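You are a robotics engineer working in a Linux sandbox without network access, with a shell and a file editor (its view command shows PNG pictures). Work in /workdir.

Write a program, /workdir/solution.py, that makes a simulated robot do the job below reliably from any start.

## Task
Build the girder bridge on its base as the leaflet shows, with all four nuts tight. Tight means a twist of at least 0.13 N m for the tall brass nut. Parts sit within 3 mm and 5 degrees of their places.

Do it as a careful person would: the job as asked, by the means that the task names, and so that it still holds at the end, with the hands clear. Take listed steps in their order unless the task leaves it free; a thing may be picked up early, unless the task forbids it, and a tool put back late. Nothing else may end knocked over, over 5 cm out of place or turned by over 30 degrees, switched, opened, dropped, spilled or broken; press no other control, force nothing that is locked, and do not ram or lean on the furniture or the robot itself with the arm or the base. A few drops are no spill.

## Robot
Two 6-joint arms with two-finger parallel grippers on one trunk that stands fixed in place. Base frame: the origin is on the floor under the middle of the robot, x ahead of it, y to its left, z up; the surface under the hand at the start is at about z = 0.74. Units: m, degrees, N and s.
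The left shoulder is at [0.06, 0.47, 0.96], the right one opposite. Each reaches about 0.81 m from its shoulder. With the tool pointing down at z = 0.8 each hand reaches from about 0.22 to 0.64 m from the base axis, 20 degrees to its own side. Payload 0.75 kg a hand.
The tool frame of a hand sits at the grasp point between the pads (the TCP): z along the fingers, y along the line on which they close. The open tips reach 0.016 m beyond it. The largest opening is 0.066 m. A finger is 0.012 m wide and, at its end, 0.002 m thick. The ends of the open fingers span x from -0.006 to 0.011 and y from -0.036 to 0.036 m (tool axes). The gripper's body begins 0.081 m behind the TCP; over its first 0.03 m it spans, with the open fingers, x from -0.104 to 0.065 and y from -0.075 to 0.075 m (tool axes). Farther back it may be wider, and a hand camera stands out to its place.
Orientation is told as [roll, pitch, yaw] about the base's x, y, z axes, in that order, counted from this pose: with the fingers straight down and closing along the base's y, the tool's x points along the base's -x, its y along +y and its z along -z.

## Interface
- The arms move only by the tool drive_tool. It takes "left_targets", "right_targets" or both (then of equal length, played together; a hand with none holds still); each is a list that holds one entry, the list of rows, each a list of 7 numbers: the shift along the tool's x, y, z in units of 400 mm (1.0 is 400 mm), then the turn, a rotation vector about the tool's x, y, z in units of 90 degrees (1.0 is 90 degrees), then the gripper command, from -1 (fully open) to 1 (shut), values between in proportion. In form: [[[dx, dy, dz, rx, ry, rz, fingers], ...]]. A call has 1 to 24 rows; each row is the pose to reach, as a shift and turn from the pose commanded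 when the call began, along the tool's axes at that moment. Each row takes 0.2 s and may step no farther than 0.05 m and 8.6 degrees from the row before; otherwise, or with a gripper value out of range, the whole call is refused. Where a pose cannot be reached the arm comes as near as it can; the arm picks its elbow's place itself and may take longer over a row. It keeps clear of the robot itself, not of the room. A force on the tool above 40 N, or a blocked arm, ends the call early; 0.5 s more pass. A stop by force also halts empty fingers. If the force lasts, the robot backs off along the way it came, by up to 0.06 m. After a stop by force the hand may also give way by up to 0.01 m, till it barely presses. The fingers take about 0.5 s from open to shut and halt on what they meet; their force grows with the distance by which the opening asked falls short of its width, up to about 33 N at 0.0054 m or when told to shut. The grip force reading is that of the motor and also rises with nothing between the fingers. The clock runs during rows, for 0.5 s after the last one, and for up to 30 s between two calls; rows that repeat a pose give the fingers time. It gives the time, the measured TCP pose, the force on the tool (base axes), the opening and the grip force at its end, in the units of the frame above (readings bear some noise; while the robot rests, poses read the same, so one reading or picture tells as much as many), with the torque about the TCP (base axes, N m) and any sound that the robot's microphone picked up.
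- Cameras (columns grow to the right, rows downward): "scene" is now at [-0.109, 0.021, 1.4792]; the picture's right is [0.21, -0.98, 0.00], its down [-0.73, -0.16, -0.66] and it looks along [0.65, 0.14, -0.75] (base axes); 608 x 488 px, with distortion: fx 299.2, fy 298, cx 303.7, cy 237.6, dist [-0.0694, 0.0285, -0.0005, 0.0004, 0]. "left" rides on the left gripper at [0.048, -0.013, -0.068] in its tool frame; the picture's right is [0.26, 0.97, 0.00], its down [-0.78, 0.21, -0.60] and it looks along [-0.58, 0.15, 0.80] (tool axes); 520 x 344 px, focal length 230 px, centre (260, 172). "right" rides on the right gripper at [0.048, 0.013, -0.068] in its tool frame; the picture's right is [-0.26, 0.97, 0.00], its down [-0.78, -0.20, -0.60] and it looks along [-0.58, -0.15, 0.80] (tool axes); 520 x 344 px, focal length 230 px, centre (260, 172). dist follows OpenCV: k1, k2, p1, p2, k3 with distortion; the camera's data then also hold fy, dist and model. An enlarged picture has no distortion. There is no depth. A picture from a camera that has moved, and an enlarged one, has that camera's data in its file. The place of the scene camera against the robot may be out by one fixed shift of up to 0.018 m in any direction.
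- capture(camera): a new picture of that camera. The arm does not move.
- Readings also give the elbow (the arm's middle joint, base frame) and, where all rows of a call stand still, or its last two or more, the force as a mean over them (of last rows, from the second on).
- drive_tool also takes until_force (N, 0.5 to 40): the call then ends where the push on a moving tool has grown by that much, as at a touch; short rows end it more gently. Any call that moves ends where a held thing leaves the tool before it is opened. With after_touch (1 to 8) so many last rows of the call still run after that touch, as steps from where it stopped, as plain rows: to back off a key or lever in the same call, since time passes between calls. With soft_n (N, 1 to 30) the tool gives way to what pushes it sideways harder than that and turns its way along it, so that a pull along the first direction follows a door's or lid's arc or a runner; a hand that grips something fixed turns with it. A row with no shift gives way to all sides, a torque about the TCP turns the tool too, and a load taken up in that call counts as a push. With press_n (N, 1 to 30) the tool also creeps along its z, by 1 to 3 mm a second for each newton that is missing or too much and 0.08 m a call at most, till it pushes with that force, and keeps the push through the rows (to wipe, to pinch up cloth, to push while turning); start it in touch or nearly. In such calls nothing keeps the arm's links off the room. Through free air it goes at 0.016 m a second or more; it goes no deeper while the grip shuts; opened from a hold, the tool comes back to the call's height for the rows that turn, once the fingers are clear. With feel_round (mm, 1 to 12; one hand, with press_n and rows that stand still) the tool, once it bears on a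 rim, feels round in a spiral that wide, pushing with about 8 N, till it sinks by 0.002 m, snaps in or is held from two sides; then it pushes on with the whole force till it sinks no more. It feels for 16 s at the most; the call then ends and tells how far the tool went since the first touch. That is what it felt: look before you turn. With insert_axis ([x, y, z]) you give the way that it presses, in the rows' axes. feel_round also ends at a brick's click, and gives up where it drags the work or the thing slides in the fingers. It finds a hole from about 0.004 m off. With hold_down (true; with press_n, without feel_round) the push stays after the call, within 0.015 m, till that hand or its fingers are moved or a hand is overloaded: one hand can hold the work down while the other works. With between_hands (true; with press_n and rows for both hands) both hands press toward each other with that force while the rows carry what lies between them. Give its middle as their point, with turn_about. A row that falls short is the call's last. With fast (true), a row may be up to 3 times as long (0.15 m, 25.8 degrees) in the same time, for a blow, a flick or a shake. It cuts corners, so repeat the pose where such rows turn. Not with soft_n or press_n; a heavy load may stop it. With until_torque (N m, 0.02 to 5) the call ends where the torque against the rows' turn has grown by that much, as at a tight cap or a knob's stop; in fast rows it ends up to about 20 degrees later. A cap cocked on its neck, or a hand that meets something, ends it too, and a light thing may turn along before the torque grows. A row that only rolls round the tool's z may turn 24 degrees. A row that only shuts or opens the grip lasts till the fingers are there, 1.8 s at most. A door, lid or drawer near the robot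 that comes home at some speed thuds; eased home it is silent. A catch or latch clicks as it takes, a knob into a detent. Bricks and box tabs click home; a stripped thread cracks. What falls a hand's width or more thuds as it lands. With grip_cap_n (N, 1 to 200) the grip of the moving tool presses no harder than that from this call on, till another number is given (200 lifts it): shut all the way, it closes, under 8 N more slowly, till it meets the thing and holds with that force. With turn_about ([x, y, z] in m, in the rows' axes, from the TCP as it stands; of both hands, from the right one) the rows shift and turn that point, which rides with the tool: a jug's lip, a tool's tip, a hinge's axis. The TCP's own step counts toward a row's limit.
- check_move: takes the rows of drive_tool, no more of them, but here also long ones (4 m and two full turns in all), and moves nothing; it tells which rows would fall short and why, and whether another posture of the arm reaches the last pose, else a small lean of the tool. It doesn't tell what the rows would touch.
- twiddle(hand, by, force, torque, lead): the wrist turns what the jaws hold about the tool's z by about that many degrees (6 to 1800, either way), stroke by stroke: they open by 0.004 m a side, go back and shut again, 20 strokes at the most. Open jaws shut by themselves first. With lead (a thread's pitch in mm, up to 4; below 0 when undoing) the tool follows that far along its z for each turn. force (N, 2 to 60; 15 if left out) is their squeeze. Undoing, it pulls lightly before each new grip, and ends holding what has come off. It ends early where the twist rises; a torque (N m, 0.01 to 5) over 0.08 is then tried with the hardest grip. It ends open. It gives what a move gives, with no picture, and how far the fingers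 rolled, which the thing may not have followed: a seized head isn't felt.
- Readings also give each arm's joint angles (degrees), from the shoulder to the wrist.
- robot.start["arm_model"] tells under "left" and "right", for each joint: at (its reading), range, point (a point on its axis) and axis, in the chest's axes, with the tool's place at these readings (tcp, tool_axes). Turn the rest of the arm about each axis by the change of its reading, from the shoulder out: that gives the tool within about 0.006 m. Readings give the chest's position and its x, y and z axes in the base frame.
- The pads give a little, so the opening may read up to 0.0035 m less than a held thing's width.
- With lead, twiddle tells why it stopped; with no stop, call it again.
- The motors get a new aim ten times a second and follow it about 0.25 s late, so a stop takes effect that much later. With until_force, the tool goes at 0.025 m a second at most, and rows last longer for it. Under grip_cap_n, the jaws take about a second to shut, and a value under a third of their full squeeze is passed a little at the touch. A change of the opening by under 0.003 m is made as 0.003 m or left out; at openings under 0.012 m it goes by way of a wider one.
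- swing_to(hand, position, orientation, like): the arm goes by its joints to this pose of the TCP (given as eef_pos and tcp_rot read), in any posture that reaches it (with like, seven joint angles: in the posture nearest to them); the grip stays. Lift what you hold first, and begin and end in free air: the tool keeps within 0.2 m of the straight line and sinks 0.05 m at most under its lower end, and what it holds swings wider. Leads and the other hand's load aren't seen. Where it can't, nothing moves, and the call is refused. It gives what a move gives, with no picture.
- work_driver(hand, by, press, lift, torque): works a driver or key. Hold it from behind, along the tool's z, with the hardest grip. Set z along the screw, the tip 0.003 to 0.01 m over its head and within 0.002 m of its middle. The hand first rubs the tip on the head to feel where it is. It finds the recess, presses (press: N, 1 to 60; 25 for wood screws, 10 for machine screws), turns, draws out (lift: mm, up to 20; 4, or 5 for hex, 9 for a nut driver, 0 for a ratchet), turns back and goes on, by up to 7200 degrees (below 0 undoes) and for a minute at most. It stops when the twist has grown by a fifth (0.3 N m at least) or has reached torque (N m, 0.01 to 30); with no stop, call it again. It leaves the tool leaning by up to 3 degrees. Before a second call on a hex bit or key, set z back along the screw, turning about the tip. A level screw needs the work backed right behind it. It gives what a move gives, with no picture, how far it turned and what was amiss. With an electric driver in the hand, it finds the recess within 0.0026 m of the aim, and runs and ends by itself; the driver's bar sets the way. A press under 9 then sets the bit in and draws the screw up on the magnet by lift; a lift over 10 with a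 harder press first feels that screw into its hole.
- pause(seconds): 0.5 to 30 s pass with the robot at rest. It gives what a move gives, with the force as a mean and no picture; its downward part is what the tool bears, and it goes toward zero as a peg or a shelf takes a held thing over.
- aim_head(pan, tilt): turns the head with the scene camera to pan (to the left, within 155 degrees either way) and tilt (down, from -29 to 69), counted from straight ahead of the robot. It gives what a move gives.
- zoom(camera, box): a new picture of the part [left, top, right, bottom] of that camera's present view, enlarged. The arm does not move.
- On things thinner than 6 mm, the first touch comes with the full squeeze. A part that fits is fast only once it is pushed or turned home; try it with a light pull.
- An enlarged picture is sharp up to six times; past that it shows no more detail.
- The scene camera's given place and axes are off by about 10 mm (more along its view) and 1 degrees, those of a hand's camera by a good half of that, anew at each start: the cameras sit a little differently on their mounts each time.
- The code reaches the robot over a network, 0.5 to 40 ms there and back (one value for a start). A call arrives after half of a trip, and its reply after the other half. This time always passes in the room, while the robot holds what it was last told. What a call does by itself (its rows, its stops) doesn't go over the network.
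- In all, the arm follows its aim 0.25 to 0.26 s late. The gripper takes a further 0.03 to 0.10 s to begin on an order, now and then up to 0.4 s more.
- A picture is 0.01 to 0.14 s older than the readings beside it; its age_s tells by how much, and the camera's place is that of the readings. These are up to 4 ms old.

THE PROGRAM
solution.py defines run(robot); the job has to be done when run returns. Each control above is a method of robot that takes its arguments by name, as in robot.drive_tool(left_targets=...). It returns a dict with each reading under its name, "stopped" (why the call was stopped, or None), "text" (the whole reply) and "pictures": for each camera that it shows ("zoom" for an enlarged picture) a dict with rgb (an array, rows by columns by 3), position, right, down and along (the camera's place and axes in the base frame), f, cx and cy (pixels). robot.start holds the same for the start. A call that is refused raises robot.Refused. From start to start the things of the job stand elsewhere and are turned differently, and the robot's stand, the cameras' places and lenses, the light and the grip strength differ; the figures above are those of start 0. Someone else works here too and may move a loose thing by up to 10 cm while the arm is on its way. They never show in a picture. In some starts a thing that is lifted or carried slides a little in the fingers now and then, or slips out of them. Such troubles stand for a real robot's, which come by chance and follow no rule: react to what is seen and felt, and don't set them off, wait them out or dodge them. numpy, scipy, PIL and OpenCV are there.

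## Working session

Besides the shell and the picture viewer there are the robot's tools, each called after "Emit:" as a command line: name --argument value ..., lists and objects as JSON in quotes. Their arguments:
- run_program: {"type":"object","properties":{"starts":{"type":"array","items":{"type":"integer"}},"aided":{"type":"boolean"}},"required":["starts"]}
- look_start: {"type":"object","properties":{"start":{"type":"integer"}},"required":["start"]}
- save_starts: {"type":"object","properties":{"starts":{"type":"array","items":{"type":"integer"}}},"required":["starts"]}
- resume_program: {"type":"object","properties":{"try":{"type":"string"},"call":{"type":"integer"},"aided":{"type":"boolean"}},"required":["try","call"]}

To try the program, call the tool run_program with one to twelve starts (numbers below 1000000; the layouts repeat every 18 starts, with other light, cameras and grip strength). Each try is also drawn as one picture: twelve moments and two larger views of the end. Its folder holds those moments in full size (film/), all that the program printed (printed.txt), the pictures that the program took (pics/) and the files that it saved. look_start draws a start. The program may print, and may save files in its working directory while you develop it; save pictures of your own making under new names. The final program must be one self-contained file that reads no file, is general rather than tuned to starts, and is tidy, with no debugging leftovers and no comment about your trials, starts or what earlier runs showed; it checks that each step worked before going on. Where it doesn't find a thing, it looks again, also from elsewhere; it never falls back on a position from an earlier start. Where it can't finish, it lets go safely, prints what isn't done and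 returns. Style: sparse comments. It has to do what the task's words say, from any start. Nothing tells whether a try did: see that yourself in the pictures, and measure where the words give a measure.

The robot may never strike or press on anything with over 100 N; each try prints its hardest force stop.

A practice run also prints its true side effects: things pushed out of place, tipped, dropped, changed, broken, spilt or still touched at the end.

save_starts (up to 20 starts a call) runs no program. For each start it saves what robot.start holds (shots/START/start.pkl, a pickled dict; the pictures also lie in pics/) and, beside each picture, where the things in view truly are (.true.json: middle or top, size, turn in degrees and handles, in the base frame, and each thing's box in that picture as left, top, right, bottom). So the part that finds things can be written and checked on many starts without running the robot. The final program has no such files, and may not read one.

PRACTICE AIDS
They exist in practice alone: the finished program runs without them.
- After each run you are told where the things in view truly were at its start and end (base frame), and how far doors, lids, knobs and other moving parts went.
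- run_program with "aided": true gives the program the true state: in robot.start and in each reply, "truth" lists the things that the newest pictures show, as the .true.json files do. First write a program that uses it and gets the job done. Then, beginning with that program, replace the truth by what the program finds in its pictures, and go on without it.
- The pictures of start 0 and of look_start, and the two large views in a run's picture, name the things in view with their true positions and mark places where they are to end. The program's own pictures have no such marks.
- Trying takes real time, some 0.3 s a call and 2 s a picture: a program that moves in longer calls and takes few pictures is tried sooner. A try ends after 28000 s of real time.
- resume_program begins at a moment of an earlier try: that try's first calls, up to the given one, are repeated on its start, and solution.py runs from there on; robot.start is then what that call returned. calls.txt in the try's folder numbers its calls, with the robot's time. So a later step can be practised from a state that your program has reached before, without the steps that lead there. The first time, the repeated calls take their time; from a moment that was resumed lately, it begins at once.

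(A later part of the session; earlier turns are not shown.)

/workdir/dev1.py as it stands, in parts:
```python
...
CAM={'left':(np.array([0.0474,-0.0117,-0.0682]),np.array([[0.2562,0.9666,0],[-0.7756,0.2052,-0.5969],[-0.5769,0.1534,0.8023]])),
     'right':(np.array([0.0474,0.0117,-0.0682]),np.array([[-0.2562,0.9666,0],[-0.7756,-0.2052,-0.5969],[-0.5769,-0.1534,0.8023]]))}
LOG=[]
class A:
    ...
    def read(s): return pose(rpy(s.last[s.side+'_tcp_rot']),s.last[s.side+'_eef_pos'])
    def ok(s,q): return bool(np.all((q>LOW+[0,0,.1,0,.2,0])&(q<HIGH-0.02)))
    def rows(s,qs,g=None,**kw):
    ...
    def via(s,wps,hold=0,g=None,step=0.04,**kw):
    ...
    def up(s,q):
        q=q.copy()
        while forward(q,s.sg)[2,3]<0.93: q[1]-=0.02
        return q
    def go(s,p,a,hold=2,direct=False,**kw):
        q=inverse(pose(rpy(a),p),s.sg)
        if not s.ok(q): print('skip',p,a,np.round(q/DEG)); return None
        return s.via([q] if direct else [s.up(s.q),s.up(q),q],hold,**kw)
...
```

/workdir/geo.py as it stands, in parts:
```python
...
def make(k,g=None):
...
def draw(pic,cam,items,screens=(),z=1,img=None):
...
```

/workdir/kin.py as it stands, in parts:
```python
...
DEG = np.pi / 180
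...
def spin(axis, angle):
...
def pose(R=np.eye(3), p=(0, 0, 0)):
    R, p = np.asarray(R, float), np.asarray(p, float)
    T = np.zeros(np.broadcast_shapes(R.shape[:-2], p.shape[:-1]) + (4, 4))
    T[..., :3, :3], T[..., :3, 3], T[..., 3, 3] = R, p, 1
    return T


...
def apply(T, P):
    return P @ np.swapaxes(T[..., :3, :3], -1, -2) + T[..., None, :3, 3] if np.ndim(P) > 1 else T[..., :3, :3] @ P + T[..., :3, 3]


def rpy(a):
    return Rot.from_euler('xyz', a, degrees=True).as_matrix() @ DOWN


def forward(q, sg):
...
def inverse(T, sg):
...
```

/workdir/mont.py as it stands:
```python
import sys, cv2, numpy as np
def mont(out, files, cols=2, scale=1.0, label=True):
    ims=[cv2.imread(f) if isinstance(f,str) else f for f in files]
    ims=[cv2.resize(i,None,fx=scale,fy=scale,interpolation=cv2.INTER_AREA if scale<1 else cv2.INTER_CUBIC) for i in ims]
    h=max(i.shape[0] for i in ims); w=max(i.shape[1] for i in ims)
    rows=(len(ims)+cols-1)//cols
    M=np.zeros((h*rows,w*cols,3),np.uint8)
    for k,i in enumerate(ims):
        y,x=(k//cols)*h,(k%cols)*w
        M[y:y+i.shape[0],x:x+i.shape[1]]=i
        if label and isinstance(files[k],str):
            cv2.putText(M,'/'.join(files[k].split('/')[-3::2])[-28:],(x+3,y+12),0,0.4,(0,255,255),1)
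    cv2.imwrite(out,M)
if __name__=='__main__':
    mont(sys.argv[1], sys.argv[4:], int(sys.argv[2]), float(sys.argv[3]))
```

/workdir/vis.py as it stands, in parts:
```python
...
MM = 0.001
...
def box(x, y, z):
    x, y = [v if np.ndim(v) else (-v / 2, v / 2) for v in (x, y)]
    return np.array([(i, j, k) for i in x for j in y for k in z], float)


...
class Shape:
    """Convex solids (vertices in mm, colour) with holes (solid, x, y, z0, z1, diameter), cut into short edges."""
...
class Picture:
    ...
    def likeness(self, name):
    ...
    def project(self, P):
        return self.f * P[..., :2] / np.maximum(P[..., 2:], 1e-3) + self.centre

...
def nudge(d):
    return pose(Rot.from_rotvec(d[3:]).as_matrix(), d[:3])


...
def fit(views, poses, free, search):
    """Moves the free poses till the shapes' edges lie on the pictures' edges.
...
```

View /workdir/v/a.png

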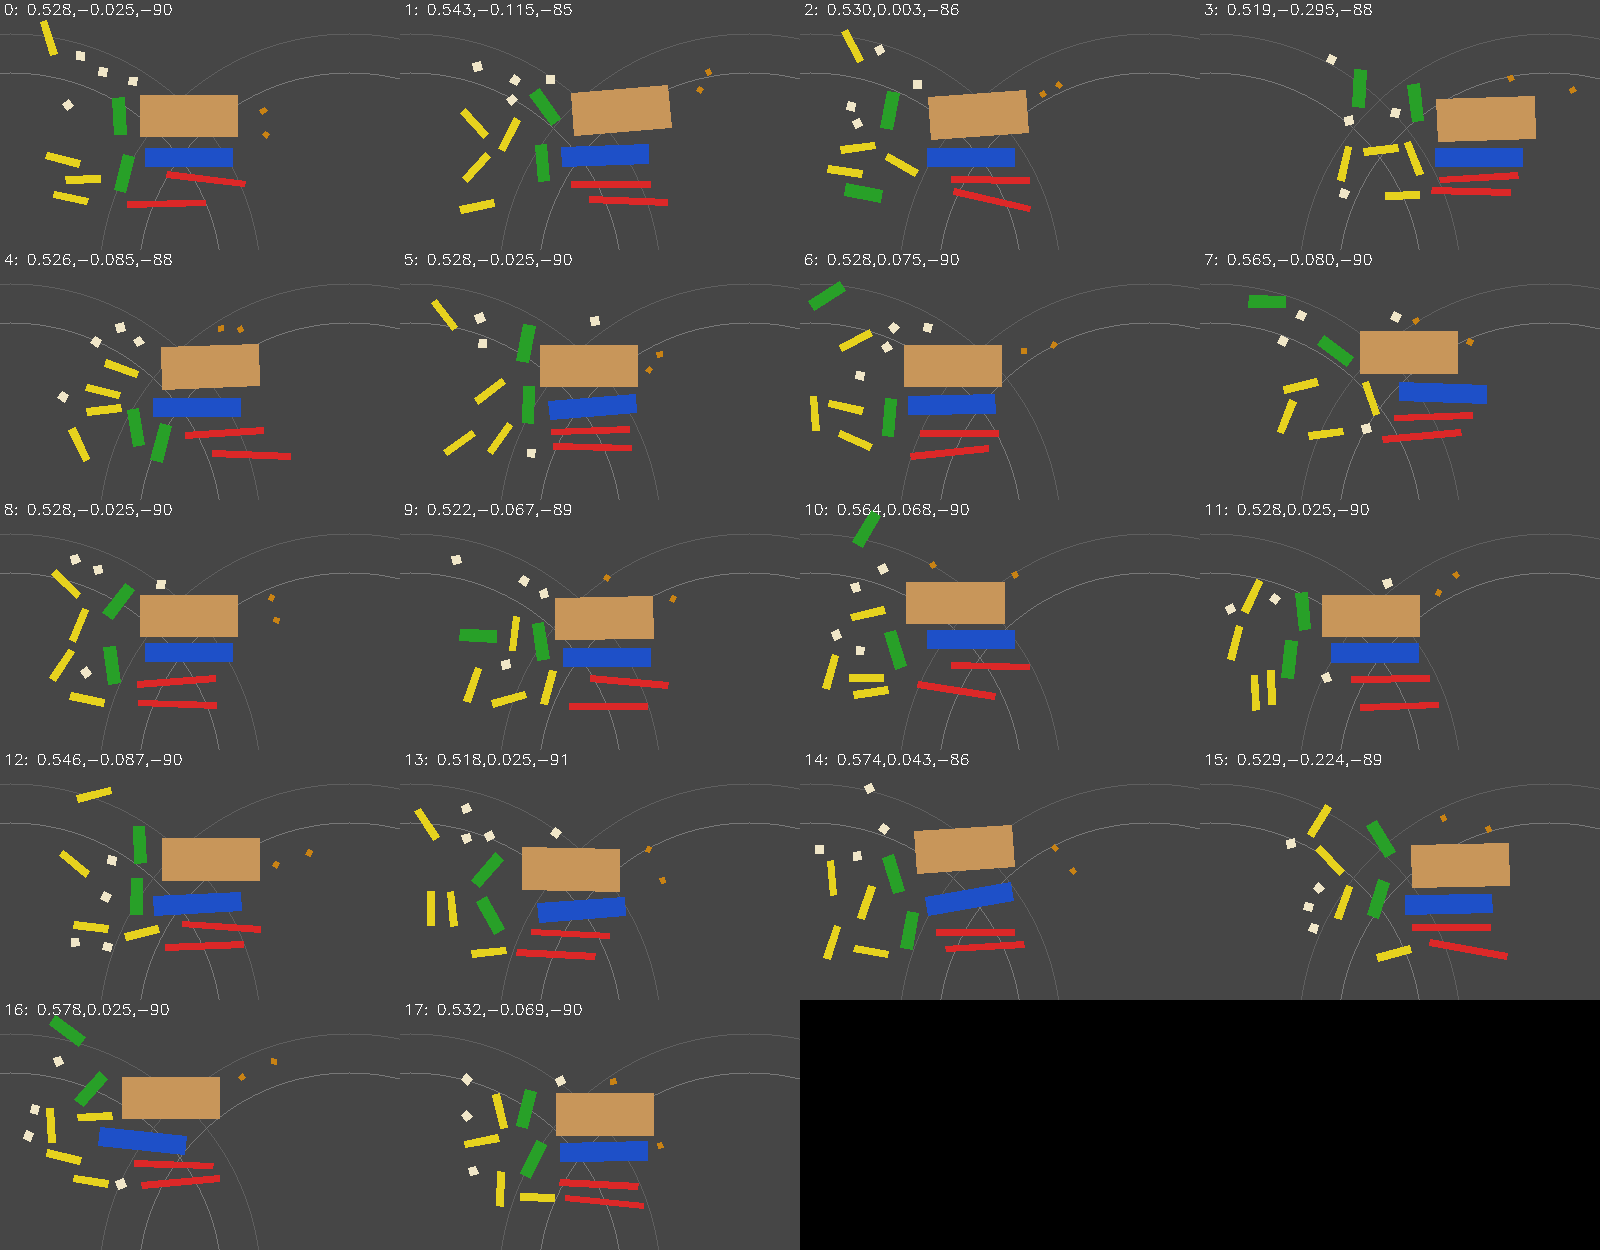

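```bash
cd /workdir && cat > solution.py <<'E'
import sys; sys.path.insert(0,'/workdir')
from dev1 import *
np.set_printoptions(precision=2,suppress=True,linewidth=170)
def run(robot):
    L=A(robot,'left');R=A(robot,'right')
    R.go([0.33,-0.4,1.0],[0,0,0])
    p0=np.array([0.42,0.12,0.92]); a=[0,-5,-10]
    L.go(p0,a)
    def q(): return inverse(L.read(),1)
    q0=L.q.copy()
    def rec(tag): LOG.append(('ramp',tag,L.q-q0,q()-q0,L.read()[:3,3]-forward(q0,1)[:3,3],L.last['left_ft_force'],L.last['clock']))
    rec('start')
    for k in range(6):
        L.rows([L.q+np.array([1,0,0,0,0,0])*1e-5]); rec('tiny')
    for k in range(6):
        L.rows([L.q+np.array([0,0,0,0,0,1])*0.2*DEG]); rec('j6')
    for k in range(8):
        L.rows([L.q+np.array([1,0,0,0,0,0])*0.1*DEG]); rec('j1')
    for k in range(12):
        L.rows([L.q+np.array([0,0,0,0,1,0])*0.1*DEG]); rec('j5')
    for k in range(12):
        L.rows([L.q+np.array([0,0,1,0,0,0])*0.1*DEG]); rec('j3')
    for k in range(8):
        L.rows([L.q+np.array([0,0,0,0,-1,0])*0.1*DEG]*6); rec('j5hold')
    for k in range(8):
        L.rows([L.q+np.array([0,0,0,0,-1,0])*0.01*DEG*i for i in range(1,11)]); rec('j5slow')
    for k in range(4):
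        L.rows([L.q],g=0.3 if k%2==0 else -1); rec('grip')
    for k in range(4):
        L.last=robot.pause(seconds=1); rec('pause')
    for k in range(6):
        L.rows([L.q+np.array([0,0,0,0,1,0])*0.1*DEG],until_force=30); rec('until')
    pickle.dump(LOG,open('log.pkl','wb'))
E
cat > t8.py <<'E'
from kin import *
import pickle,sys
np.set_printoptions(precision=2,suppress=True,linewidth=170)
L=pickle.load(open(sys.argv[1]+'/log.pkl','rb'))
for e in L:
    if e[0]=='ramp': print(e[1],e[2]/DEG,e[3]/DEG,e[4]*1e3,e[5],e[6])
E
```

```text
(no output)
```

Emit:
run_program --starts '[0]'

```text
start 0: the program ran to its end; ended at 85 s after 76 calls; force stops 0; side effects: none; picture: runs/008_start0/film.png
truly, at the start (base frame, m): bridge base middle [0.528, -0.025, 0.798], turned -90.0 degrees; cream pier middle [0.651, 0.213, 0.758], turned 172.0 degrees; cream pier middle [0.695, 0.276, 0.758], turned -94.0 degrees; cream pier middle [0.559, 0.312, 0.758], turned -140.0 degrees; cream pier middle [0.624, 0.13, 0.758], turned 175.0 degrees; green cross girder middle [0.527, 0.168, 0.75], turned 3.0 degrees; green cross girder middle [0.368, 0.154, 0.75], turned -14.0 degrees; blue bridge deck middle [0.413, -0.025, 0.746], turned -90.0 degrees; red side truss middle [0.352, -0.072, 0.77], turned 83.0 degrees; red side truss middle [0.284, 0.038, 0.77], turned 91.0 degrees; yellow top tie middle [0.3, 0.303, 0.746], turned -102.0 degrees; yellow top tie middle [0.406, 0.326, 0.746], turned -105.0 degrees; yellow top tie middle [0.744, 0.364, 0.746], turned 18.0 degrees; yellow top tie middle [0.351, 0.269, 0.746], turned -88.0 degrees; tall brass nut middle [0.476, -0.239, 0.745], turned 135.0 degrees; tall brass nut middle [0.542, -0.232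, 0.745], turned -141.0 degrees
truly, at the end (base frame, m): bridge base middle [0.528, -0.025, 0.798], turned -90.0 degrees; cream pier middle [0.651, 0.213, 0.758], turned 172.0 degrees; cream pier middle [0.695, 0.276, 0.758], turned -94.0 degrees; cream pier middle [0.559, 0.312, 0.758], turned -140.0 degrees; cream pier middle [0.624, 0.13, 0.758], turned 175.0 degrees; green cross girder middle [0.527, 0.168, 0.75], turned 3.0 degrees; green cross girder middle [0.368, 0.154, 0.75], turned -14.0 degrees; blue bridge deck middle [0.413, -0.025, 0.746], turned -90.0 degrees; red side truss middle [0.352, -0.072, 0.77], turned 83.0 degrees; red side truss middle [0.284, 0.038, 0.77], turned 91.0 degrees; yellow top tie middle [0.3, 0.303, 0.746], turned -102.0 degrees; yellow top tie middle [0.406, 0.326, 0.746], turned -105.0 degrees; yellow top tie middle [0.744, 0.364, 0.746], turned 18.0 degrees; yellow top tie middle [0.351, 0.269, 0.746], turned -88.0 degrees; tall brass nut middle [0.476, -0.239, 0.745], turned 135.0 degrees; tall brass nut middle [0.542, -0.232, 0.745], turned -141.0 degrees
```

```bash
cd /workdir && python3 t8.py runs/008_start0
```

```text
start [0. 0. 0. 0. 0. 0.] [ 0.24 -0.19  0.23  0.23  0.16  0.57] [-3.1 -0.9  0.3] [-7.4, 6.7, -0.9] 5.1
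tiny [0. 0. 0. 0. 0. 0.] [ 0.24 -0.19  0.23  0.23  0.16  0.57] [-3.1 -0.9  0.3] [-6.4, 6.8, -0.8] 5.8
tiny [0. 0. 0. 0. 0. 0.] [ 0.24 -0.19  0.23  0.23  0.16  0.57] [-3.1 -0.9  0.3] [-6.7, 7.3, -0.3] 6.5
tiny [0. 0. 0. 0. 0. 0.] [ 0.24 -0.19  0.23  0.23  0.16  0.57] [-3.1 -0.9  0.3] [-7.2, 7.0, -0.3] 7.2
tiny [0. 0. 0. 0. 0. 0.] [ 0.24 -0.19  0.23  0.23  0.16  0.57] [-3.1 -0.9  0.3] [-6.6, 5.8, -0.2] 7.9
tiny [0. 0. 0. 0. 0. 0.] [ 0.24 -0.19  0.23  0.23  0.16  0.57] [-3.1 -0.9  0.3] [-7.3, 5.9, -0.4] 8.6
tiny [0. 0. 0. 0. 0. 0.] [ 0.24 -0.19  0.23  0.23  0.16  0.57] [-3.1 -0.9  0.3] [-7.0, 6.3, -0.9] 9.3
j6 [0.  0.  0.  0.  0.  0.2] [ 0.24 -0.19  0.23  0.23  0.16  0.57] [-3.1 -0.9  0.3] [-7.9, 7.2, -0.9] 10.1
j6 [0.  0.  0.  0.  0.  0.4] [ 0.24 -0.19  0.24  0.23  0.16  0.47] [-3.1 -0.9  0.3] [-7.1, 6.0, -1.8] 10.8
j6 [0.  0.  0.  0.  0.  0.6] [ 0.23 -0.18  0.1   0.09  0.27  0.49] [-2.5 -0.7  1. ] [-6.4, 7.8, -1.7] 11.5
j6 [0.  0.  0.  0.  0.  0.8] [ 0.25 -0.15  0.   -0.    0.4   0.64] [-2.4 -0.6  1.2] [-7.0, 7.0, -0.7] 12.2
j6 [0. 0. 0. 0. 0. 1.] [ 0.25 -0.15  0.   -0.    0.4   0.64] [-2.4 -0.6  1.2] [-6.8, 7.1, -1.5] 12.9
j6 [0.  0.  0.  0.  0.  1.2] [ 0.21 -0.21  0.12  0.29  0.26  0.91] [-2.9 -1.   1.1] [-4.6, 3.9, -0.8] 13.7
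j1 [0.1 0.  0.  0.  0.  1.2] [ 0.2  -0.18  0.07  0.28  0.29  1.  ] [-2.7 -1.   1.1] [-6.1, 6.6, -1.3] 14.4
j1 [0.2 0.  0.  0.  0.  1.2] [ 0.2  -0.16  0.02  0.06  0.35  0.97] [-2.2 -0.5  1.2] [-6.1, 7.5, -1.5] 15.1
j1 [0.3 0.  0.  0.  0.  1.2] [ 0.19 -0.11 -0.04  0.06  0.36  0.96] [-2.  -0.6  1.1] [-5.9, 8.2, -1.2] 15.8
j1 [0.4 0.  0.  0.  0.  1.2] [ 0.19 -0.13 -0.02  0.05  0.36  1.06] [-2.  -0.5  1.1] [-5.1, 5.9, -0.8] 16.5
j1 [0.5 0.  0.  0.  0.  1.2] [ 0.19 -0.13 -0.02  0.05  0.36  1.06] [-2.  -0.5  1.1] [-5.0, 7.0, -0.9] 17.2
j1 [0.6 0.  0.  0.  0.  1.2] [ 0.34 -0.15  0.07 -0.03  0.22  1.23] [-2.7 -1.3  0.9] [-5.8, 8.0, -0.6] 17.9
j1 [0.7 0.  0.  0.  0.  1.2] [ 0.34 -0.2   0.12  0.29  0.12  1.15] [-3.4 -2.2  1. ] [-3.2, 4.5, 0.4] 18.7
j1 [0.8 0.  0.  0.  0.  1.2] [ 0.5  -0.16  0.07  0.06  0.18  1.18] [-3.8 -2.7  1. ] [-3.0, 3.4, 0.9] 19.4
j5 [0.8 0.  0.  0.  0.1 1.2] [ 0.52 -0.16  0.08  0.07  0.15  1.09] [-3.9 -2.8  0.9] [-2.6, 2.8, 0.9] 20.1
j5 [0.8 0.  0.  0.  0.2 1.2] [ 0.58 -0.16  0.08  0.06  0.16  1.16] [-4.3 -3.2  0.9] [-2.7, 4.0, 0.2] 20.8
j5 [0.8 0.  0.  0.  0.3 1.2] [ 0.6  -0.17  0.06  0.04  0.34  1.18] [-4.7 -2.9  1.1] [-3.0, 3.9, 0.0] 21.5
j5 [0.8 0.  0.  0.  0.4 1.2] [ 0.6  -0.17  0.06  0.04  0.34  1.18] [-4.7 -2.9  1.1] [-3.7, 4.4, 0.0] 22.2
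j5 [0.8 0.  0.  0.  0.5 1.2] [ 0.59 -0.18  0.09  0.04  0.31  1.17] [-4.7 -2.8  1. ] [-1.5, 2.4, 1.2] 23.0
j5 [0.8 0.  0.  0.  0.6 1.2] [ 0.59 -0.18  0.09  0.11  0.39  1.14] [-5.  -2.7  1. ] [-0.8, 0.3, 0.6] 23.7
j5 [0.8 0.  0.  0.  0.7 1.2] [ 0.59 -0.18  0.09  0.11  0.39  1.14] [-5.  -2.7  1. ] [0.8, 1.2, 0.4] 24.4
j5 [0.8 0.  0.  0.  0.8 1.2] [ 0.59 -0.18  0.09  0.11  0.39  1.14] [-5.  -2.7  1. ] [0.5, 1.6, 0.6] 25.1
j5 [0.8 0.  0.  0.  0.9 1.2] [ 0.57 -0.17  0.09  0.01  1.08  1.15] [-6.3 -0.6  0.8] [-6.1, 7.9, -0.3] 25.8
j5 [0.8 0.  0.  0.  1.  1.2] [ 0.63 -0.17  0.09  0.    1.09  1.22] [-6.7 -1.   0.8] [-4.9, 6.0, -0.7] 26.6
j5 [0.8 0.  0.  0.  1.1 1.2] [ 0.63 -0.17  0.09  0.    1.09  1.22] [-6.7 -1.   0.8] [-1.1, 2.8, 0.5] 27.3
j5 [0.8 0.  0.  0.  1.2 1.2] [ 0.63 -0.12 -0.02  0.05  1.37  1.2 ] [-7.1 -0.7  0.9] [-4.2, 3.6, -0.1] 28.0
j3 [0.8 0.  0.1 0.  1.2 1.2] [ 0.63 -0.12 -0.02  0.05  1.37  1.2 ] [-7.1 -0.7  0.9] [-4.4, 5.7, 0.5] 28.7
j3 [0.8 0.  0.2 0.  1.2 1.2] [ 0.61 -0.18  0.07  0.07  1.19  1.18] [-6.9 -0.8  0.9] [0.3, 1.5, 1.2] 29.4
j3 [0.8 0.  0.3 0.  1.2 1.2] [ 0.62 -0.13  0.    0.07  1.22  1.18] [-6.8 -1.   0.9] [2.7, -1.2, 1.9] 30.1
j3 [0.8 0.  0.4 0.  1.2 1.2] [ 0.65 -0.15  0.29  0.06  0.95  1.23] [-7.3 -0.9 -0.4] [3.1, -2.8, 2.4] 30.9
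j3 [0.8 0.  0.5 0.  1.2 1.2] [ 0.69 -0.2   0.36 -0.06  1.27  1.3 ] [-8.2  0.2 -0.4] [-0.1, 0.9, 0.5] 31.6
j3 [0.8 0.  0.6 0.  1.2 1.2] [ 0.68 -0.19  0.34 -0.06  1.28  1.3 ] [-8.1  0.2 -0.4] [0.4, -0.6, 1.8] 32.3
j3 [0.8 0.  0.7 0.  1.2 1.2] [ 0.68 -0.2   0.36  0.02  1.21  1.27] [-8.2 -0.1 -0.4] [2.2, -2.3, 2.2] 33.0
j3 [0.8 0.  0.8 0.  1.2 1.2] [ 0.68 -0.24  0.76 -0.07  0.91  1.32] [-8.6  0.7 -2.1] [2.3, -2.6, 1.9] 33.7
j3 [0.8 0.  0.9 0.  1.2 1.2] [ 0.7  -0.1   0.59  0.13  1.67  1.26] [-10.5   1.6  -2.6] [-5.2, 5.1, 0.4] 34.4
j3 [0.8 0.  1.  0.  1.2 1.2] [ 0.66 -0.13  0.67  0.21  1.56  1.21] [-10.5   1.6  -2.7] [-1.1, 0.8, 1.4] 35.1
j3 [0.8 0.  1.1 0.  1.2 1.2] [ 0.66 -0.13  0.67  0.21  1.56  1.21] [-10.5   1.6  -2.7] [-0.9, 1.5, 2.0] 35.9
j3 [0.8 0.  1.2 0.  1.2 1.2] [ 0.67 -0.12  0.9   0.15  1.25  1.25] [-10.4   1.7  -3.9] [2.1, -2.4, 1.3] 36.6
j5hold [0.8 0.  1.2 0.  1.1 1.2] [ 0.67 -0.12  0.91  0.15  1.23  1.25] [-10.4   1.7  -4. ] [-2.1, 1.8, 1.0] 38.3
j5hold [0.8 0.  1.2 0.  1.  1.2] [ 0.68 -0.1   0.9   0.13  1.37  1.26] [-10.7   2.   -4.1] [-3.4, 2.4, -0.4] 40.0
j5hold [0.8 0.  1.2 0.  0.9 1.2] [ 0.68 -0.1   0.9   0.13  1.37  1.26] [-10.7   2.   -4.1] [-3.0, 3.1, -0.1] 41.7
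j5hold [0.8 0.  1.2 0.  0.8 1.2] [ 0.67 -0.1   1.04  0.2   0.66  1.24] [-9.6  0.6 -4.8] [2.0, -2.6, 2.8] 43.5
j5hold [0.8 0.  1.2 0.  0.7 1.2] [ 0.67 -0.1   1.04  0.2   0.66  1.24] [-9.6  0.6 -4.8] [1.5, -3.2, 2.0] 45.2
j5hold [0.8 0.  1.2 0.  0.6 1.2] [ 0.7  -0.08  1.02  0.12  0.73  1.3 ] [-9.7  0.7 -4.8] [-1.1, 1.1, 1.4] 46.9
j5hold [0.8 0.  1.2 0.  0.5 1.2] [ 0.68 -0.08  1.02  0.18  0.81  1.25] [-9.9  0.9 -4.8] [-4.5, 4.0, -0.5] 48.6
j5hold [0.8 0.  1.2 0.  0.4 1.2] [ 0.68 -0.08  1.02  0.18  0.81  1.25] [-9.9  0.9 -4.8] [-3.1, 3.7, -0.6] 50.3
j5slow [0.8 0.  1.2 0.  0.3 1.2] [ 0.68 -0.09  1.02  0.19  0.81  1.15] [-9.9  0.9 -4.8] [-5.7, 5.7, -1.1] 52.9
j5slow [0.8 0.  1.2 0.  0.2 1.2] [ 0.66 -0.06  0.95  0.18  0.35  1.14] [-8.5 -0.4 -4.6] [3.3, -3.1, 1.3] 55.4
j5slow [0.8 0.  1.2 0.  0.1 1.2] [ 0.69 -0.06  0.95  0.12  0.27  1.19] [-8.3 -0.6 -4.6] [2.1, -2.0, 0.3] 57.9
j5slow [0.8 0.  1.2 0.  0.  1.2] [ 0.69 -0.06  0.94  0.12  0.28  1.18] [-8.3 -0.6 -4.5] [-2.9, 2.4, 0.8] 60.4
j5slow [ 0.8  0.   1.2  0.  -0.1  1.2] [ 0.67 -0.03  0.87  0.16  0.53  1.15] [-8.7 -0.2 -4.5] [-4.9, 6.2, -0.7] 62.9
j5slow [ 0.8  0.   1.2  0.  -0.2  1.2] [ 0.66 -0.07  0.94  0.18  0.36  1.14] [-8.5 -0.4 -4.5] [-2.5, 2.8, 0.5] 65.4
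j5slow [ 0.8  0.   1.2  0.  -0.3  1.2] [ 0.68 -0.08  1.09  0.2  -0.41  1.16] [-7.3 -2.  -5. ] [3.1, -2.2, 1.5] 68.0
j5slow [ 0.8  0.   1.2  0.  -0.4  1.2] [ 0.68 -0.    0.94  0.2  -0.34  1.16] [-7.  -2.3 -4.9] [3.1, -2.6, 1.7] 70.5
grip [ 0.8  0.   1.2  0.  -0.4  1.2] [ 0.7   0.    0.93  0.19 -0.33  1.28] [-7.1 -2.4 -4.9] [2.7, -2.2, 1.3] 71.8
grip [ 0.8  0.   1.2  0.  -0.4  1.2] [ 0.68 -0.02  0.98  0.27 -0.41  1.23] [-7.1 -2.5 -4.9] [1.8, -1.8, 1.8] 72.7
grip [ 0.8  0.   1.2  0.  -0.4  1.2] [ 0.68 -0.02  0.98  0.27 -0.41  1.23] [-7.1 -2.5 -4.9] [2.2, -2.1, 2.3] 73.6
grip [ 0.8  0.   1.2  0.  -0.4  1.2] [ 0.66 -0.05  0.93  0.28 -0.34  1.21] [-7.  -2.4 -4.5] [2.7, -2.4, 0.8] 74.5
pause [ 0.8  0.   1.2  0.  -0.4  1.2] [ 0.66 -0.05  0.93  0.28 -0.34  1.21] [-7.  -2.4 -4.5] [2.2, -3.1, 1.5] 76.0
pause [ 0.8  0.   1.2  0.  -0.4  1.2] [ 0.66 -0.05  0.93  0.28 -0.34  1.21] [-7.  -2.4 -4.5] [2.9, -1.6, 2.2] 77.5
pause [ 0.8  0.   1.2  0.  -0.4  1.2] [ 0.66 -0.05  0.93  0.28 -0.34  1.21] [-7.  -2.4 -4.5] [2.2, -3.6, 2.6] 79.0
pause [ 0.8  0.   1.2  0.  -0.4  1.2] [ 0.66 -0.05  0.93  0.28 -0.34  1.21] [-7.  -2.4 -4.5] [2.1, -0.9, 1.4] 80.5
until [ 0.8  0.   1.2  0.  -0.3  1.2] [ 0.66 -0.05  0.93  0.28 -0.34  1.21] [-7.  -2.4 -4.5] [1.8, -3.6, 2.5] 81.3
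until [ 0.8  0.   1.2  0.  -0.2  1.2] [ 0.68 -0.11  1.06  0.2   0.15  1.15] [-8.5 -0.7 -4.7] [-3.5, 5.3, 0.4] 82.0
until [ 0.8  0.   1.2  0.  -0.1  1.2] [ 0.68 -0.1   1.07  0.2   0.14  1.15] [-8.5 -0.7 -4.8] [0.5, -1.0, 1.1] 82.7
until [0.8 0.  1.2 0.  0.  1.2] [ 0.68 -0.1   1.07  0.2   0.14  1.15] [-8.5 -0.7 -4.8] [1.5, -1.3, 1.6] 83.4
until [0.8 0.  1.2 0.  0.1 1.2] [ 0.68 -0.1   1.07  0.2   0.14  1.15] [-8.5 -0.7 -4.8] [1.5, -0.6, 0.7] 84.1
until [0.8 0.  1.2 0.  0.2 1.2] [ 0.69 -0.05  1.16  0.13 -0.09  1.19] [-8.2 -0.8 -5.7] [2.5, -3.5, 1.9] 84.8
```

```bash
cd /workdir
cat > solution.py <<'E'
import sys; sys.path.insert(0,'/workdir')
from dev1 import *
np.set_printoptions(precision=2,suppress=True,linewidth=170)
def run(robot):
    L=A(robot,'left');R=A(robot,'right')
    tr=robot.start['truth']; tr=tr['things'] if isinstance(tr,dict) and 'things' in tr else tr
    b=[t for t in tr if t['name']=='bridge base'][0]; LOG.append(('base',b)); c=np.array(b['centre']); c[2]=0.77
    rng=np.random.default_rng(2)
    R.go([0.3,-0.5,1.05],[0,0,0])
    sc=robot.start['pictures']['scene']; eye=np.array(sc['position'])
    # gripper photos
    p=np.array([0.33,0.08,1.12]); v=p-eye; v/=np.linalg.norm(v)
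    z=np.array([0.25,-1,-0.1]); z-=v*(z@v); z/=np.linalg.norm(z)
    for k,(y,g) in enumerate(((v,-1),(np.cross(z,v),-1),(-np.cross(z,v),-1),(-np.cross(z,v),0.6),(-v,0.6))):
        q=inverse(pose(np.c_[np.cross(y,z),y,z],p),1)
        if not L.ok(q): print('no',k,q/DEG); continue
        L.via([q],2,g=g)
        m=L.read()[:3,3]-0.06*z-eye; u=np.array([m@sc['right'],m@sc['down']])/(m@sc['along'])*sc['f']+[sc['cx'],sc['cy']]
        LOG.append(('grip',L.last,robot.zoom(camera='scene',box=[u[0]-75,u[1]-60,u[0]+75,u[1]+60])))
    L.g=-1
    L.go([0.3,0.5,1.05],[0,0,0])
    for arm in (L,R):
        o,ax=CAM[arm.side]; Q=[]
        while len(Q)<36:
            tilt=rng.uniform(0,45)*DEG; az=rng.uniform(-np.pi,np.pi)
            Rm=Rot.from_rotvec(tilt*np.array([np.cos(az),np.sin(az),0])).as_matrix()@rpy([0,0,rng.uniform(-180,180)])
            ray=ax.T@np.array([rng.uniform(-.25,.25),rng.uniform(-.4,-.15),1]); ray/=np.linalg.norm(ray)
            p=c-Rm@(o+rng.uniform(0.2,0.32)*ray); q=inverse(pose(Rm,p),arm.sg)
            if arm.ok(q) and p[2]>0.9 and p[0]<0.62 and (Rm@[-.104,0,-.1])[2]+p[2]>0.9: Q.append(q)
        Q.sort(key=lambda q:q[5])
        for i,q in enumerate(Q):
            arm.via([arm.up(arm.q),arm.up(q),q],1,g=-1 if i%4 else 0.3)
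            LOG.append(('view',arm.side,arm.last,arm.q.copy(),robot.capture(camera=arm.side)))
        arm.go([0.3,0.5*arm.sg,1.05],[0,0,0])
    pickle.dump(LOG,open('log.pkl','wb'))
E
```

```text
(no output)
```

Emit:
run_program --starts '[0,1,16]' --aided true

```text
start 0: the program ran to its end; ended at 226 s after 160 calls; force stops 0; side effects: none; picture: runs/009_start0/film.png
truly, at the start (base frame, m): bridge base middle [0.528, -0.025, 0.798], turned -90.0 degrees; cream pier middle [0.651, 0.213, 0.758], turned 172.0 degrees; cream pier middle [0.695, 0.276, 0.758], turned -94.0 degrees; cream pier middle [0.559, 0.312, 0.758], turned -140.0 degrees; cream pier middle [0.624, 0.13, 0.758], turned 175.0 degrees; green cross girder middle [0.527, 0.168, 0.75], turned 3.0 degrees; green cross girder middle [0.368, 0.154, 0.75], turned -14.0 degrees; blue bridge deck middle [0.413, -0.025, 0.746], turned -90.0 degrees; red side truss middle [0.352, -0.072, 0.77], turned 83.0 degrees; red side truss middle [0.284, 0.038, 0.77], turned 91.0 degrees; yellow top tie middle [0.3, 0.303, 0.746], turned -102.0 degrees; yellow top tie middle [0.406, 0.326, 0.746], turned -105.0 degrees; yellow top tie middle [0.744, 0.364, 0.746], turned 18.0 degrees; yellow top tie middle [0.351, 0.269, 0.746], turned -88.0 degrees; tall brass nut middle [0.476, -0.239, 0.745], turned 135.0 degrees; tall brass nut middle [0.542, -0.232, 0.745], turned -141.0 degrees
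truly, at the end (base frame, m): bridge base middle [0.528, -0.025, 0.798], turned -90.0 degrees; cream pier middle [0.651, 0.213, 0.758], turned 172.0 degrees; cream pier middle [0.695, 0.276, 0.758], turned -94.0 degrees; cream pier middle [0.559, 0.312, 0.758], turned -140.0 degrees; cream pier middle [0.624, 0.13, 0.758], turned 175.0 degrees; green cross girder middle [0.527, 0.168, 0.75], turned 3.0 degrees; green cross girder middle [0.368, 0.154, 0.75], turned -14.0 degrees; blue bridge deck middle [0.413, -0.025, 0.746], turned -90.0 degrees; red side truss middle [0.352, -0.072, 0.77], turned 83.0 degrees; red side truss middle [0.284, 0.038, 0.77], turned 91.0 degrees; yellow top tie middle [0.3, 0.303, 0.746], turned -102.0 degrees; yellow top tie middle [0.406, 0.326, 0.746], turned -105.0 degrees; yellow top tie middle [0.744, 0.364, 0.746], turned 18.0 degrees; yellow top tie middle [0.351, 0.269, 0.746], turned -88.0 degrees; tall brass nut middle [0.476, -0.239, 0.745], turned 135.0 degrees; tall brass nut middle [0.542, -0.232, 0.745], turned -141.0 degrees
no 1 [  38.18   -2.66  120.83  115.52   50.79 -178.25]

start 1: the program ran to its end; ended at 212 s after 162 calls; force stops 0; side effects: none; picture: runs/009_start1/film.png
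truly, at the start (base frame, m): bridge base middle [0.543, -0.115, 0.798], turned -85.0 degrees; cream pier middle [0.573, 0.189, 0.758], turned -136.0 degrees; cream pier middle [0.627, 0.18, 0.758], turned -126.0 degrees; cream pier middle [0.63, 0.082, 0.758], turned -1.0 degrees; cream pier middle [0.665, 0.285, 0.758], turned 13.0 degrees; green cross girder middle [0.553, 0.096, 0.75], turned -144.0 degrees; green cross girder middle [0.397, 0.104, 0.75], turned 5.0 degrees; blue bridge deck middle [0.418, -0.07, 0.746], turned -88.0 degrees; red side truss middle [0.338, -0.086, 0.77], turned -90.0 degrees; red side truss middle [0.292, -0.135, 0.77], turned -92.0 degrees; yellow top tie middle [0.384, 0.288, 0.746], turned -43.0 degrees; yellow top tie middle [0.476, 0.195, 0.746], turned 152.0 degrees; yellow top tie middle [0.276, 0.286, 0.746], turned 102.0 degrees; yellow top tie middle [0.507, 0.293, 0.746], turned 44.0 degrees; tall brass nut middle [0.65, -0.357, 0.745], turned -58.0 degrees; tall brass nut middle [0.6, -0.334, 0.745], turned 54.0 degrees
truly, at the end (base frame, m): bridge base middle [0.543, -0.115, 0.798], turned -85.0 degrees; cream pier middle [0.573, 0.189, 0.758], turned -136.0 degrees; cream pier middle [0.627, 0.18, 0.758], turned -126.0 degrees; cream pier middle [0.63, 0.082, 0.758], turned -1.0 degrees; cream pier middle [0.665, 0.285, 0.758], turned 13.0 degrees; green cross girder middle [0.553, 0.096, 0.75], turned -144.0 degrees; green cross girder middle [0.397, 0.104, 0.75], turned 5.0 degrees; blue bridge deck middle [0.418, -0.07, 0.746], turned -88.0 degrees; red side truss middle [0.338, -0.086, 0.77], turned -90.0 degrees; red side truss middle [0.292, -0.135, 0.77], turned -92.0 degrees; yellow top tie middle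 [0.384, 0.288, 0.746], turned -43.0 degrees; yellow top tie middle [0.476, 0.195, 0.746], turned 152.0 degrees; yellow top tie middle [0.276, 0.286, 0.746], turned 102.0 degrees; yellow top tie middle [0.507, 0.293, 0.746], turned 44.0 degrees; tall brass nut middle [0.65, -0.357, 0.745], turned -58.0 degrees; tall brass nut middle [0.6, -0.334, 0.745], turned 54.0 degrees
no 1 [  38.62   -3.41  120.87  114.9    48.71 -179.57]

start 16: the program ran to its end; ended at 220 s after 160 calls; force stops 0; side effects: none; picture: runs/009_start16/film.png
truly, at the start (base frame, m): bridge base middle [0.578, 0.025, 0.798], turned -90.0 degrees; cream pier middle [0.545, 0.403, 0.758], turned -104.0 degrees; cream pier middle [0.472, 0.42, 0.758], turned -112.0 degrees; cream pier middle [0.68, 0.337, 0.758], turned 21.0 degrees; cream pier middle [0.339, 0.164, 0.758], turned 21.0 degrees; green cross girder middle [0.602, 0.247, 0.75], turned -42.0 degrees; green cross girder middle [0.764, 0.313, 0.75], turned -126.0 degrees; blue bridge deck middle [0.459, 0.105, 0.746], turned -96.0 degrees; red side truss middle [0.393, 0.017, 0.77], turned -92.0 degrees; red side truss middle [0.344, -0.002, 0.77], turned -85.0 degrees; yellow top tie middle [0.347, 0.248, 0.746], turned 81.0 degrees; yellow top tie middle [0.414, 0.323, 0.746], turned -104.0 degrees; yellow top tie middle [0.501, 0.358, 0.746], turned 4.0 degrees; yellow top tie middle [0.526, 0.236, 0.746], turned -87.0 degrees; tall brass nut middle [0.635, -0.172, 0.745], turned -145.0 degrees; tall brass nut middle [0.679, -0.261, 0.745], turned -5.0 degrees
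truly, at the end (base frame, m): bridge base middle [0.578, 0.025, 0.798], turned -90.0 degrees; cream pier middle [0.545, 0.403, 0.758], turned -104.0 degrees; cream pier middle [0.472, 0.42, 0.758], turned -112.0 degrees; cream pier middle [0.68, 0.337, 0.758], turned 21.0 degrees; cream pier middle [0.339, 0.164, 0.758], turned 21.0 degrees; green cross girder middle [0.602, 0.247, 0.75], turned -42.0 degrees; green cross girder middle [0.764, 0.313, 0.75], turned -126.0 degrees; blue bridge deck middle [0.459, 0.105, 0.746], turned -96.0 degrees; red side truss middle [0.393, 0.017, 0.77], turned -92.0 degrees; red side truss middle [0.344, -0.002, 0.77], turned -85.0 degrees; yellow top tie middle [0.347, 0.248, 0.746], turned 81.0 degrees; yellow top tie middle [0.414, 0.323, 0.746], turned -104.0 degrees; yellow top tie middle [0.501, 0.358, 0.746], turned 4.0 degrees; yellow top tie middle [0.526, 0.236, 0.746], turned -87.0 degrees; tall brass nut middle [0.689, 0.134, 0.745], turned 158.0 degrees; tall brass nut middle [0.484, -0.126, 0.745], turned 106.0 degrees
no 1 [  38.73   -3.39  121.13  115.79   48.78 -176.79]
```

```bash
cd /workdir && cat > t10.py <<'E'
from geo import *
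from mont import mont
import pickle
L=pickle.load(open('runs/009_start0/log.pkl','rb'))
ims=[]
for e in L:
    if e[0]=='grip':
        d=e[2]['pictures']['zoom']; p=Picture(d); T=pose(rpy(e[1]['left_tcp_rot']),e[1]['left_eef_pos'])
        im=(255*(np.array(d['rgb'])/255.)**0.55).astype(np.uint8)[...,::-1].copy()
        M=inv(p.told)@T; ax=0 if abs(M[2,0])<0.5 else 1
        for a in range(-100,101,20):
            for z in range(-140,21,20):
                P=np.zeros(3);P[ax]=a*MM;P[2]=z*MM
                u=p.project(apply(M,P)); cv2.circle(im,(int(u[0]),int(u[1])),2 if a and z else 3,(0,0,255) if a>0 else (0,255,255) if a==0 else (255,0,0),-1)
        ims.append(im); print(e[1]['left_grip_width'],ax)
mont('v/a.png',ims,2,1.3)
E
python3 t10.py
```

```text
0.066 0
0.066 1
0.0129 1
0.0129 0
```

View /workdir/v/a.png

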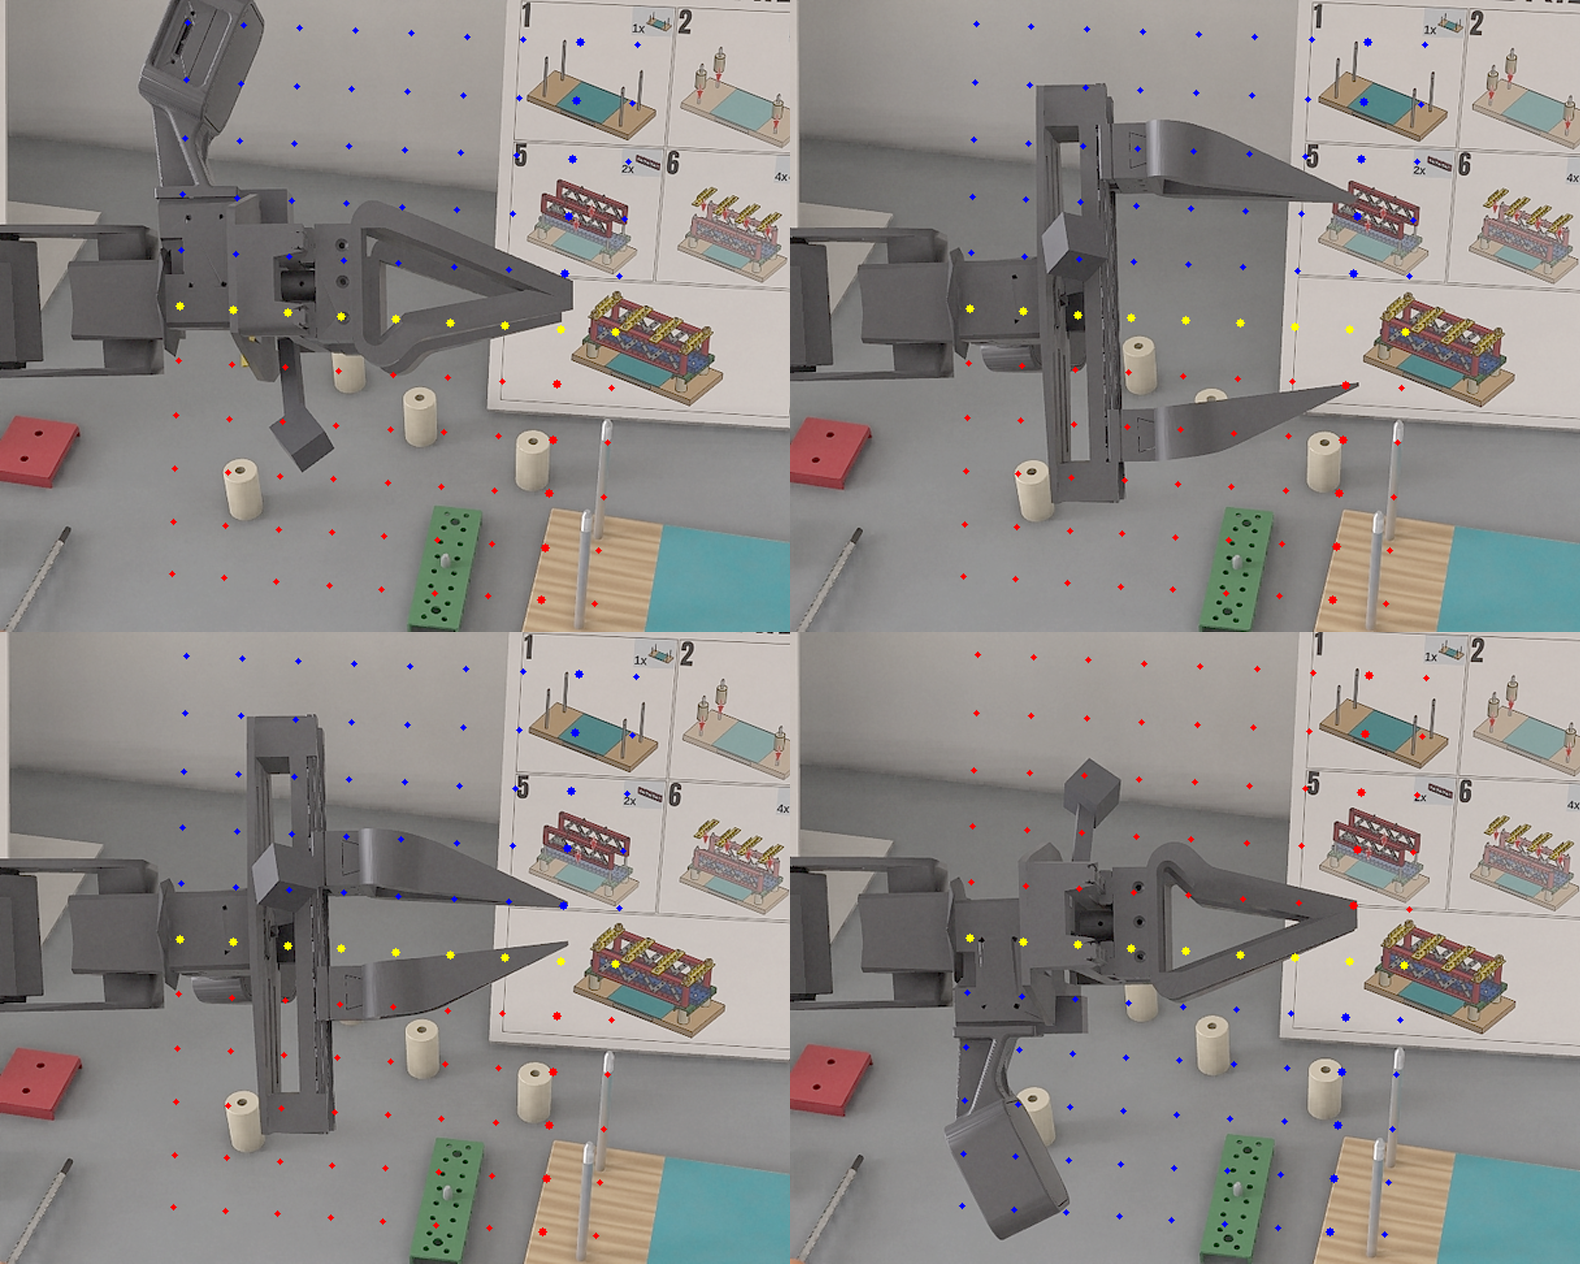

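```bash
cd /workdir
cat >> geo.py <<'E'
def fingers(w):
    h=w/2/MM
    return Shape([(np.vstack([box((-3.5,8.5),(s*h,s*(h+2)),(16,)),box((-26,31),(s*(h+6.5),s*(h+28)),(-52,)),box((-18,23),(s*(h+6),s*(h+28)),(-81,))]),'dark') for s in (-1,1)])
E
cat > t11.py <<'E'
from geo import *
from mont import mont
import pickle,sys
np.set_printoptions(precision=2,suppress=True,linewidth=170)
base=make('base'); OUT={}
for st in (0,1,16):
    L=pickle.load(open(f'runs/009_start{st}/log.pkl','rb'))
    b=[e[1] for e in L if e[0]=='base'][0]; W=pose(spin(2,b['yaw']*DEG),(*b['centre'][:2],0.74)); ims=[]
    for e in L:
        if e[0]!='view': continue
        _,side,r,qc,c=e; p=Picture(c['pictures'][side]); tool=pose(rpy(r[side+'_tcp_rot']),r[side+'_eef_pos'])
        F=fingers(r[side+'_grip_width']); scr=[(F,[tool],5*MM)]
        g=np.stack(np.meshgrid(np.linspace(-.13,.13,27),np.linspace(-.055,.055,12)),-1).reshape(-1,2); teal=abs(g[:,0])<.062
        P=apply(inv(p.told)@W,np.c_[g,np.full(len(g),.012)]); best=[]
        for a in np.arange(-12,13,1.5):
            for bb in np.arange(-12,13,1.5):
                R=Rot.from_rotvec([a*DEG,bb*DEG,0]).as_matrix(); uv=p.project(P@R).astype(np.float32)[None]
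                s=np.where(teal,cv2.remap(p.likeness('teal'),uv,None,1)[0]*2,cv2.remap(p.likeness('wood'),uv,None,1)[0]).sum()
                best.append((s,a,bb))
        _,a,bb=max(best); res=[]
        for roll in (-5,0,5):
            c0=p.told@nudge(np.array([0,0,0,a*DEG,bb*DEG,roll*DEG]))
            Q,C,t=fit([(p,['c'],{'b':(base,[W])},scr)],{'c':c0},{'c':[.02]*3+[.1]*3},[.02,.015,.01,.008,.006,.004,.003,.002,.001])
            n,s=t.get((0,'b'),(0,0)); res.append((s,n,roll,Q['c'],C['c']))
        s,n,_,cam,C=max(res,key=lambda v:v[0])
        OUT.setdefault((st,side),[]).append(dict(tool=tool,told=p.told,cam=cam,C=C,s=s,n=n,qc=qc,w=r[side+'_grip_width']))
        if len(ims)<72 : ims.append(draw(p,cam,[(base,W)]))
    print(st,np.array([o['s'] for k in ('left','right') for o in OUT[st,k]]))
    if st==1: mont('v/a.png',ims[::6],3)
pickle.dump(OUT,open('cal.pkl','wb'))
E
time python3 t11.py
```

```text
0 [0.79 0.83 0.79 0.76 0.83 0.79 0.77 0.85 0.62 0.77 0.77 0.69 0.8  0.76 0.74 0.85 0.84 0.84 0.76 0.83 0.89 0.81 0.88 0.82 0.92 0.85 0.86 0.78 0.79 0.85 0.87 0.77 0.79
 0.83 0.77 0.85 0.84 0.78 0.75 0.79 0.76 0.77 0.74 0.78 0.76 0.73 0.74 0.72 0.85 0.9  0.86 0.88 0.92 0.83 0.86 0.85 0.9  0.83 0.93 0.77 0.72 0.79 0.88 0.68 0.79 0.77
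 0.75 0.85 0.85 0.75 0.77 0.83]
1 [0.8  0.77 0.74 0.82 0.74 0.76 0.72 0.77 0.8  0.75 0.81 0.75 0.71 0.72 0.78 0.73 0.81 0.82 0.74 0.79 0.87 0.84 0.8  0.77 0.95 0.8  0.77 0.84 0.95 0.83 0.77 0.78 0.74
 0.78 0.8  0.82 0.82 0.74 0.74 0.77 0.78 0.81 0.75 0.81 0.69 0.85 0.82 0.85 0.87 0.86 0.83 0.81 0.94 0.77 0.77 0.82 0.85 0.88 0.82 0.84 0.93 0.86 0.77 0.79 0.77 0.81
 0.8  0.75 0.76 0.77 0.8  0.78]
16 [0.83 0.83 0.76 0.79 0.72 0.81 0.86 0.83 0.72 0.74 0.78 0.88 0.69 0.87 0.87 0.84 0.93 0.82 0.86 0.84 0.93 0.89 0.87 0.84 0.93 0.88 0.85 0.84 0.   0.91 0.77 0.75 0.
 0.73 0.78 0.78 0.78 0.78 0.75 0.77 0.77 0.78 0.74 0.69 0.77 0.74 0.77 0.78 0.74 0.75 0.75 0.75 0.9  0.9  0.87 0.87 0.81 0.84 0.86 0.85 0.81 0.8  0.79 0.84 0.84 0.72
 0.83 0.76 0.84 0.75 0.9  0.76]
real	0m25.938s
user	0m25.387s
sys	0m0.256s
```

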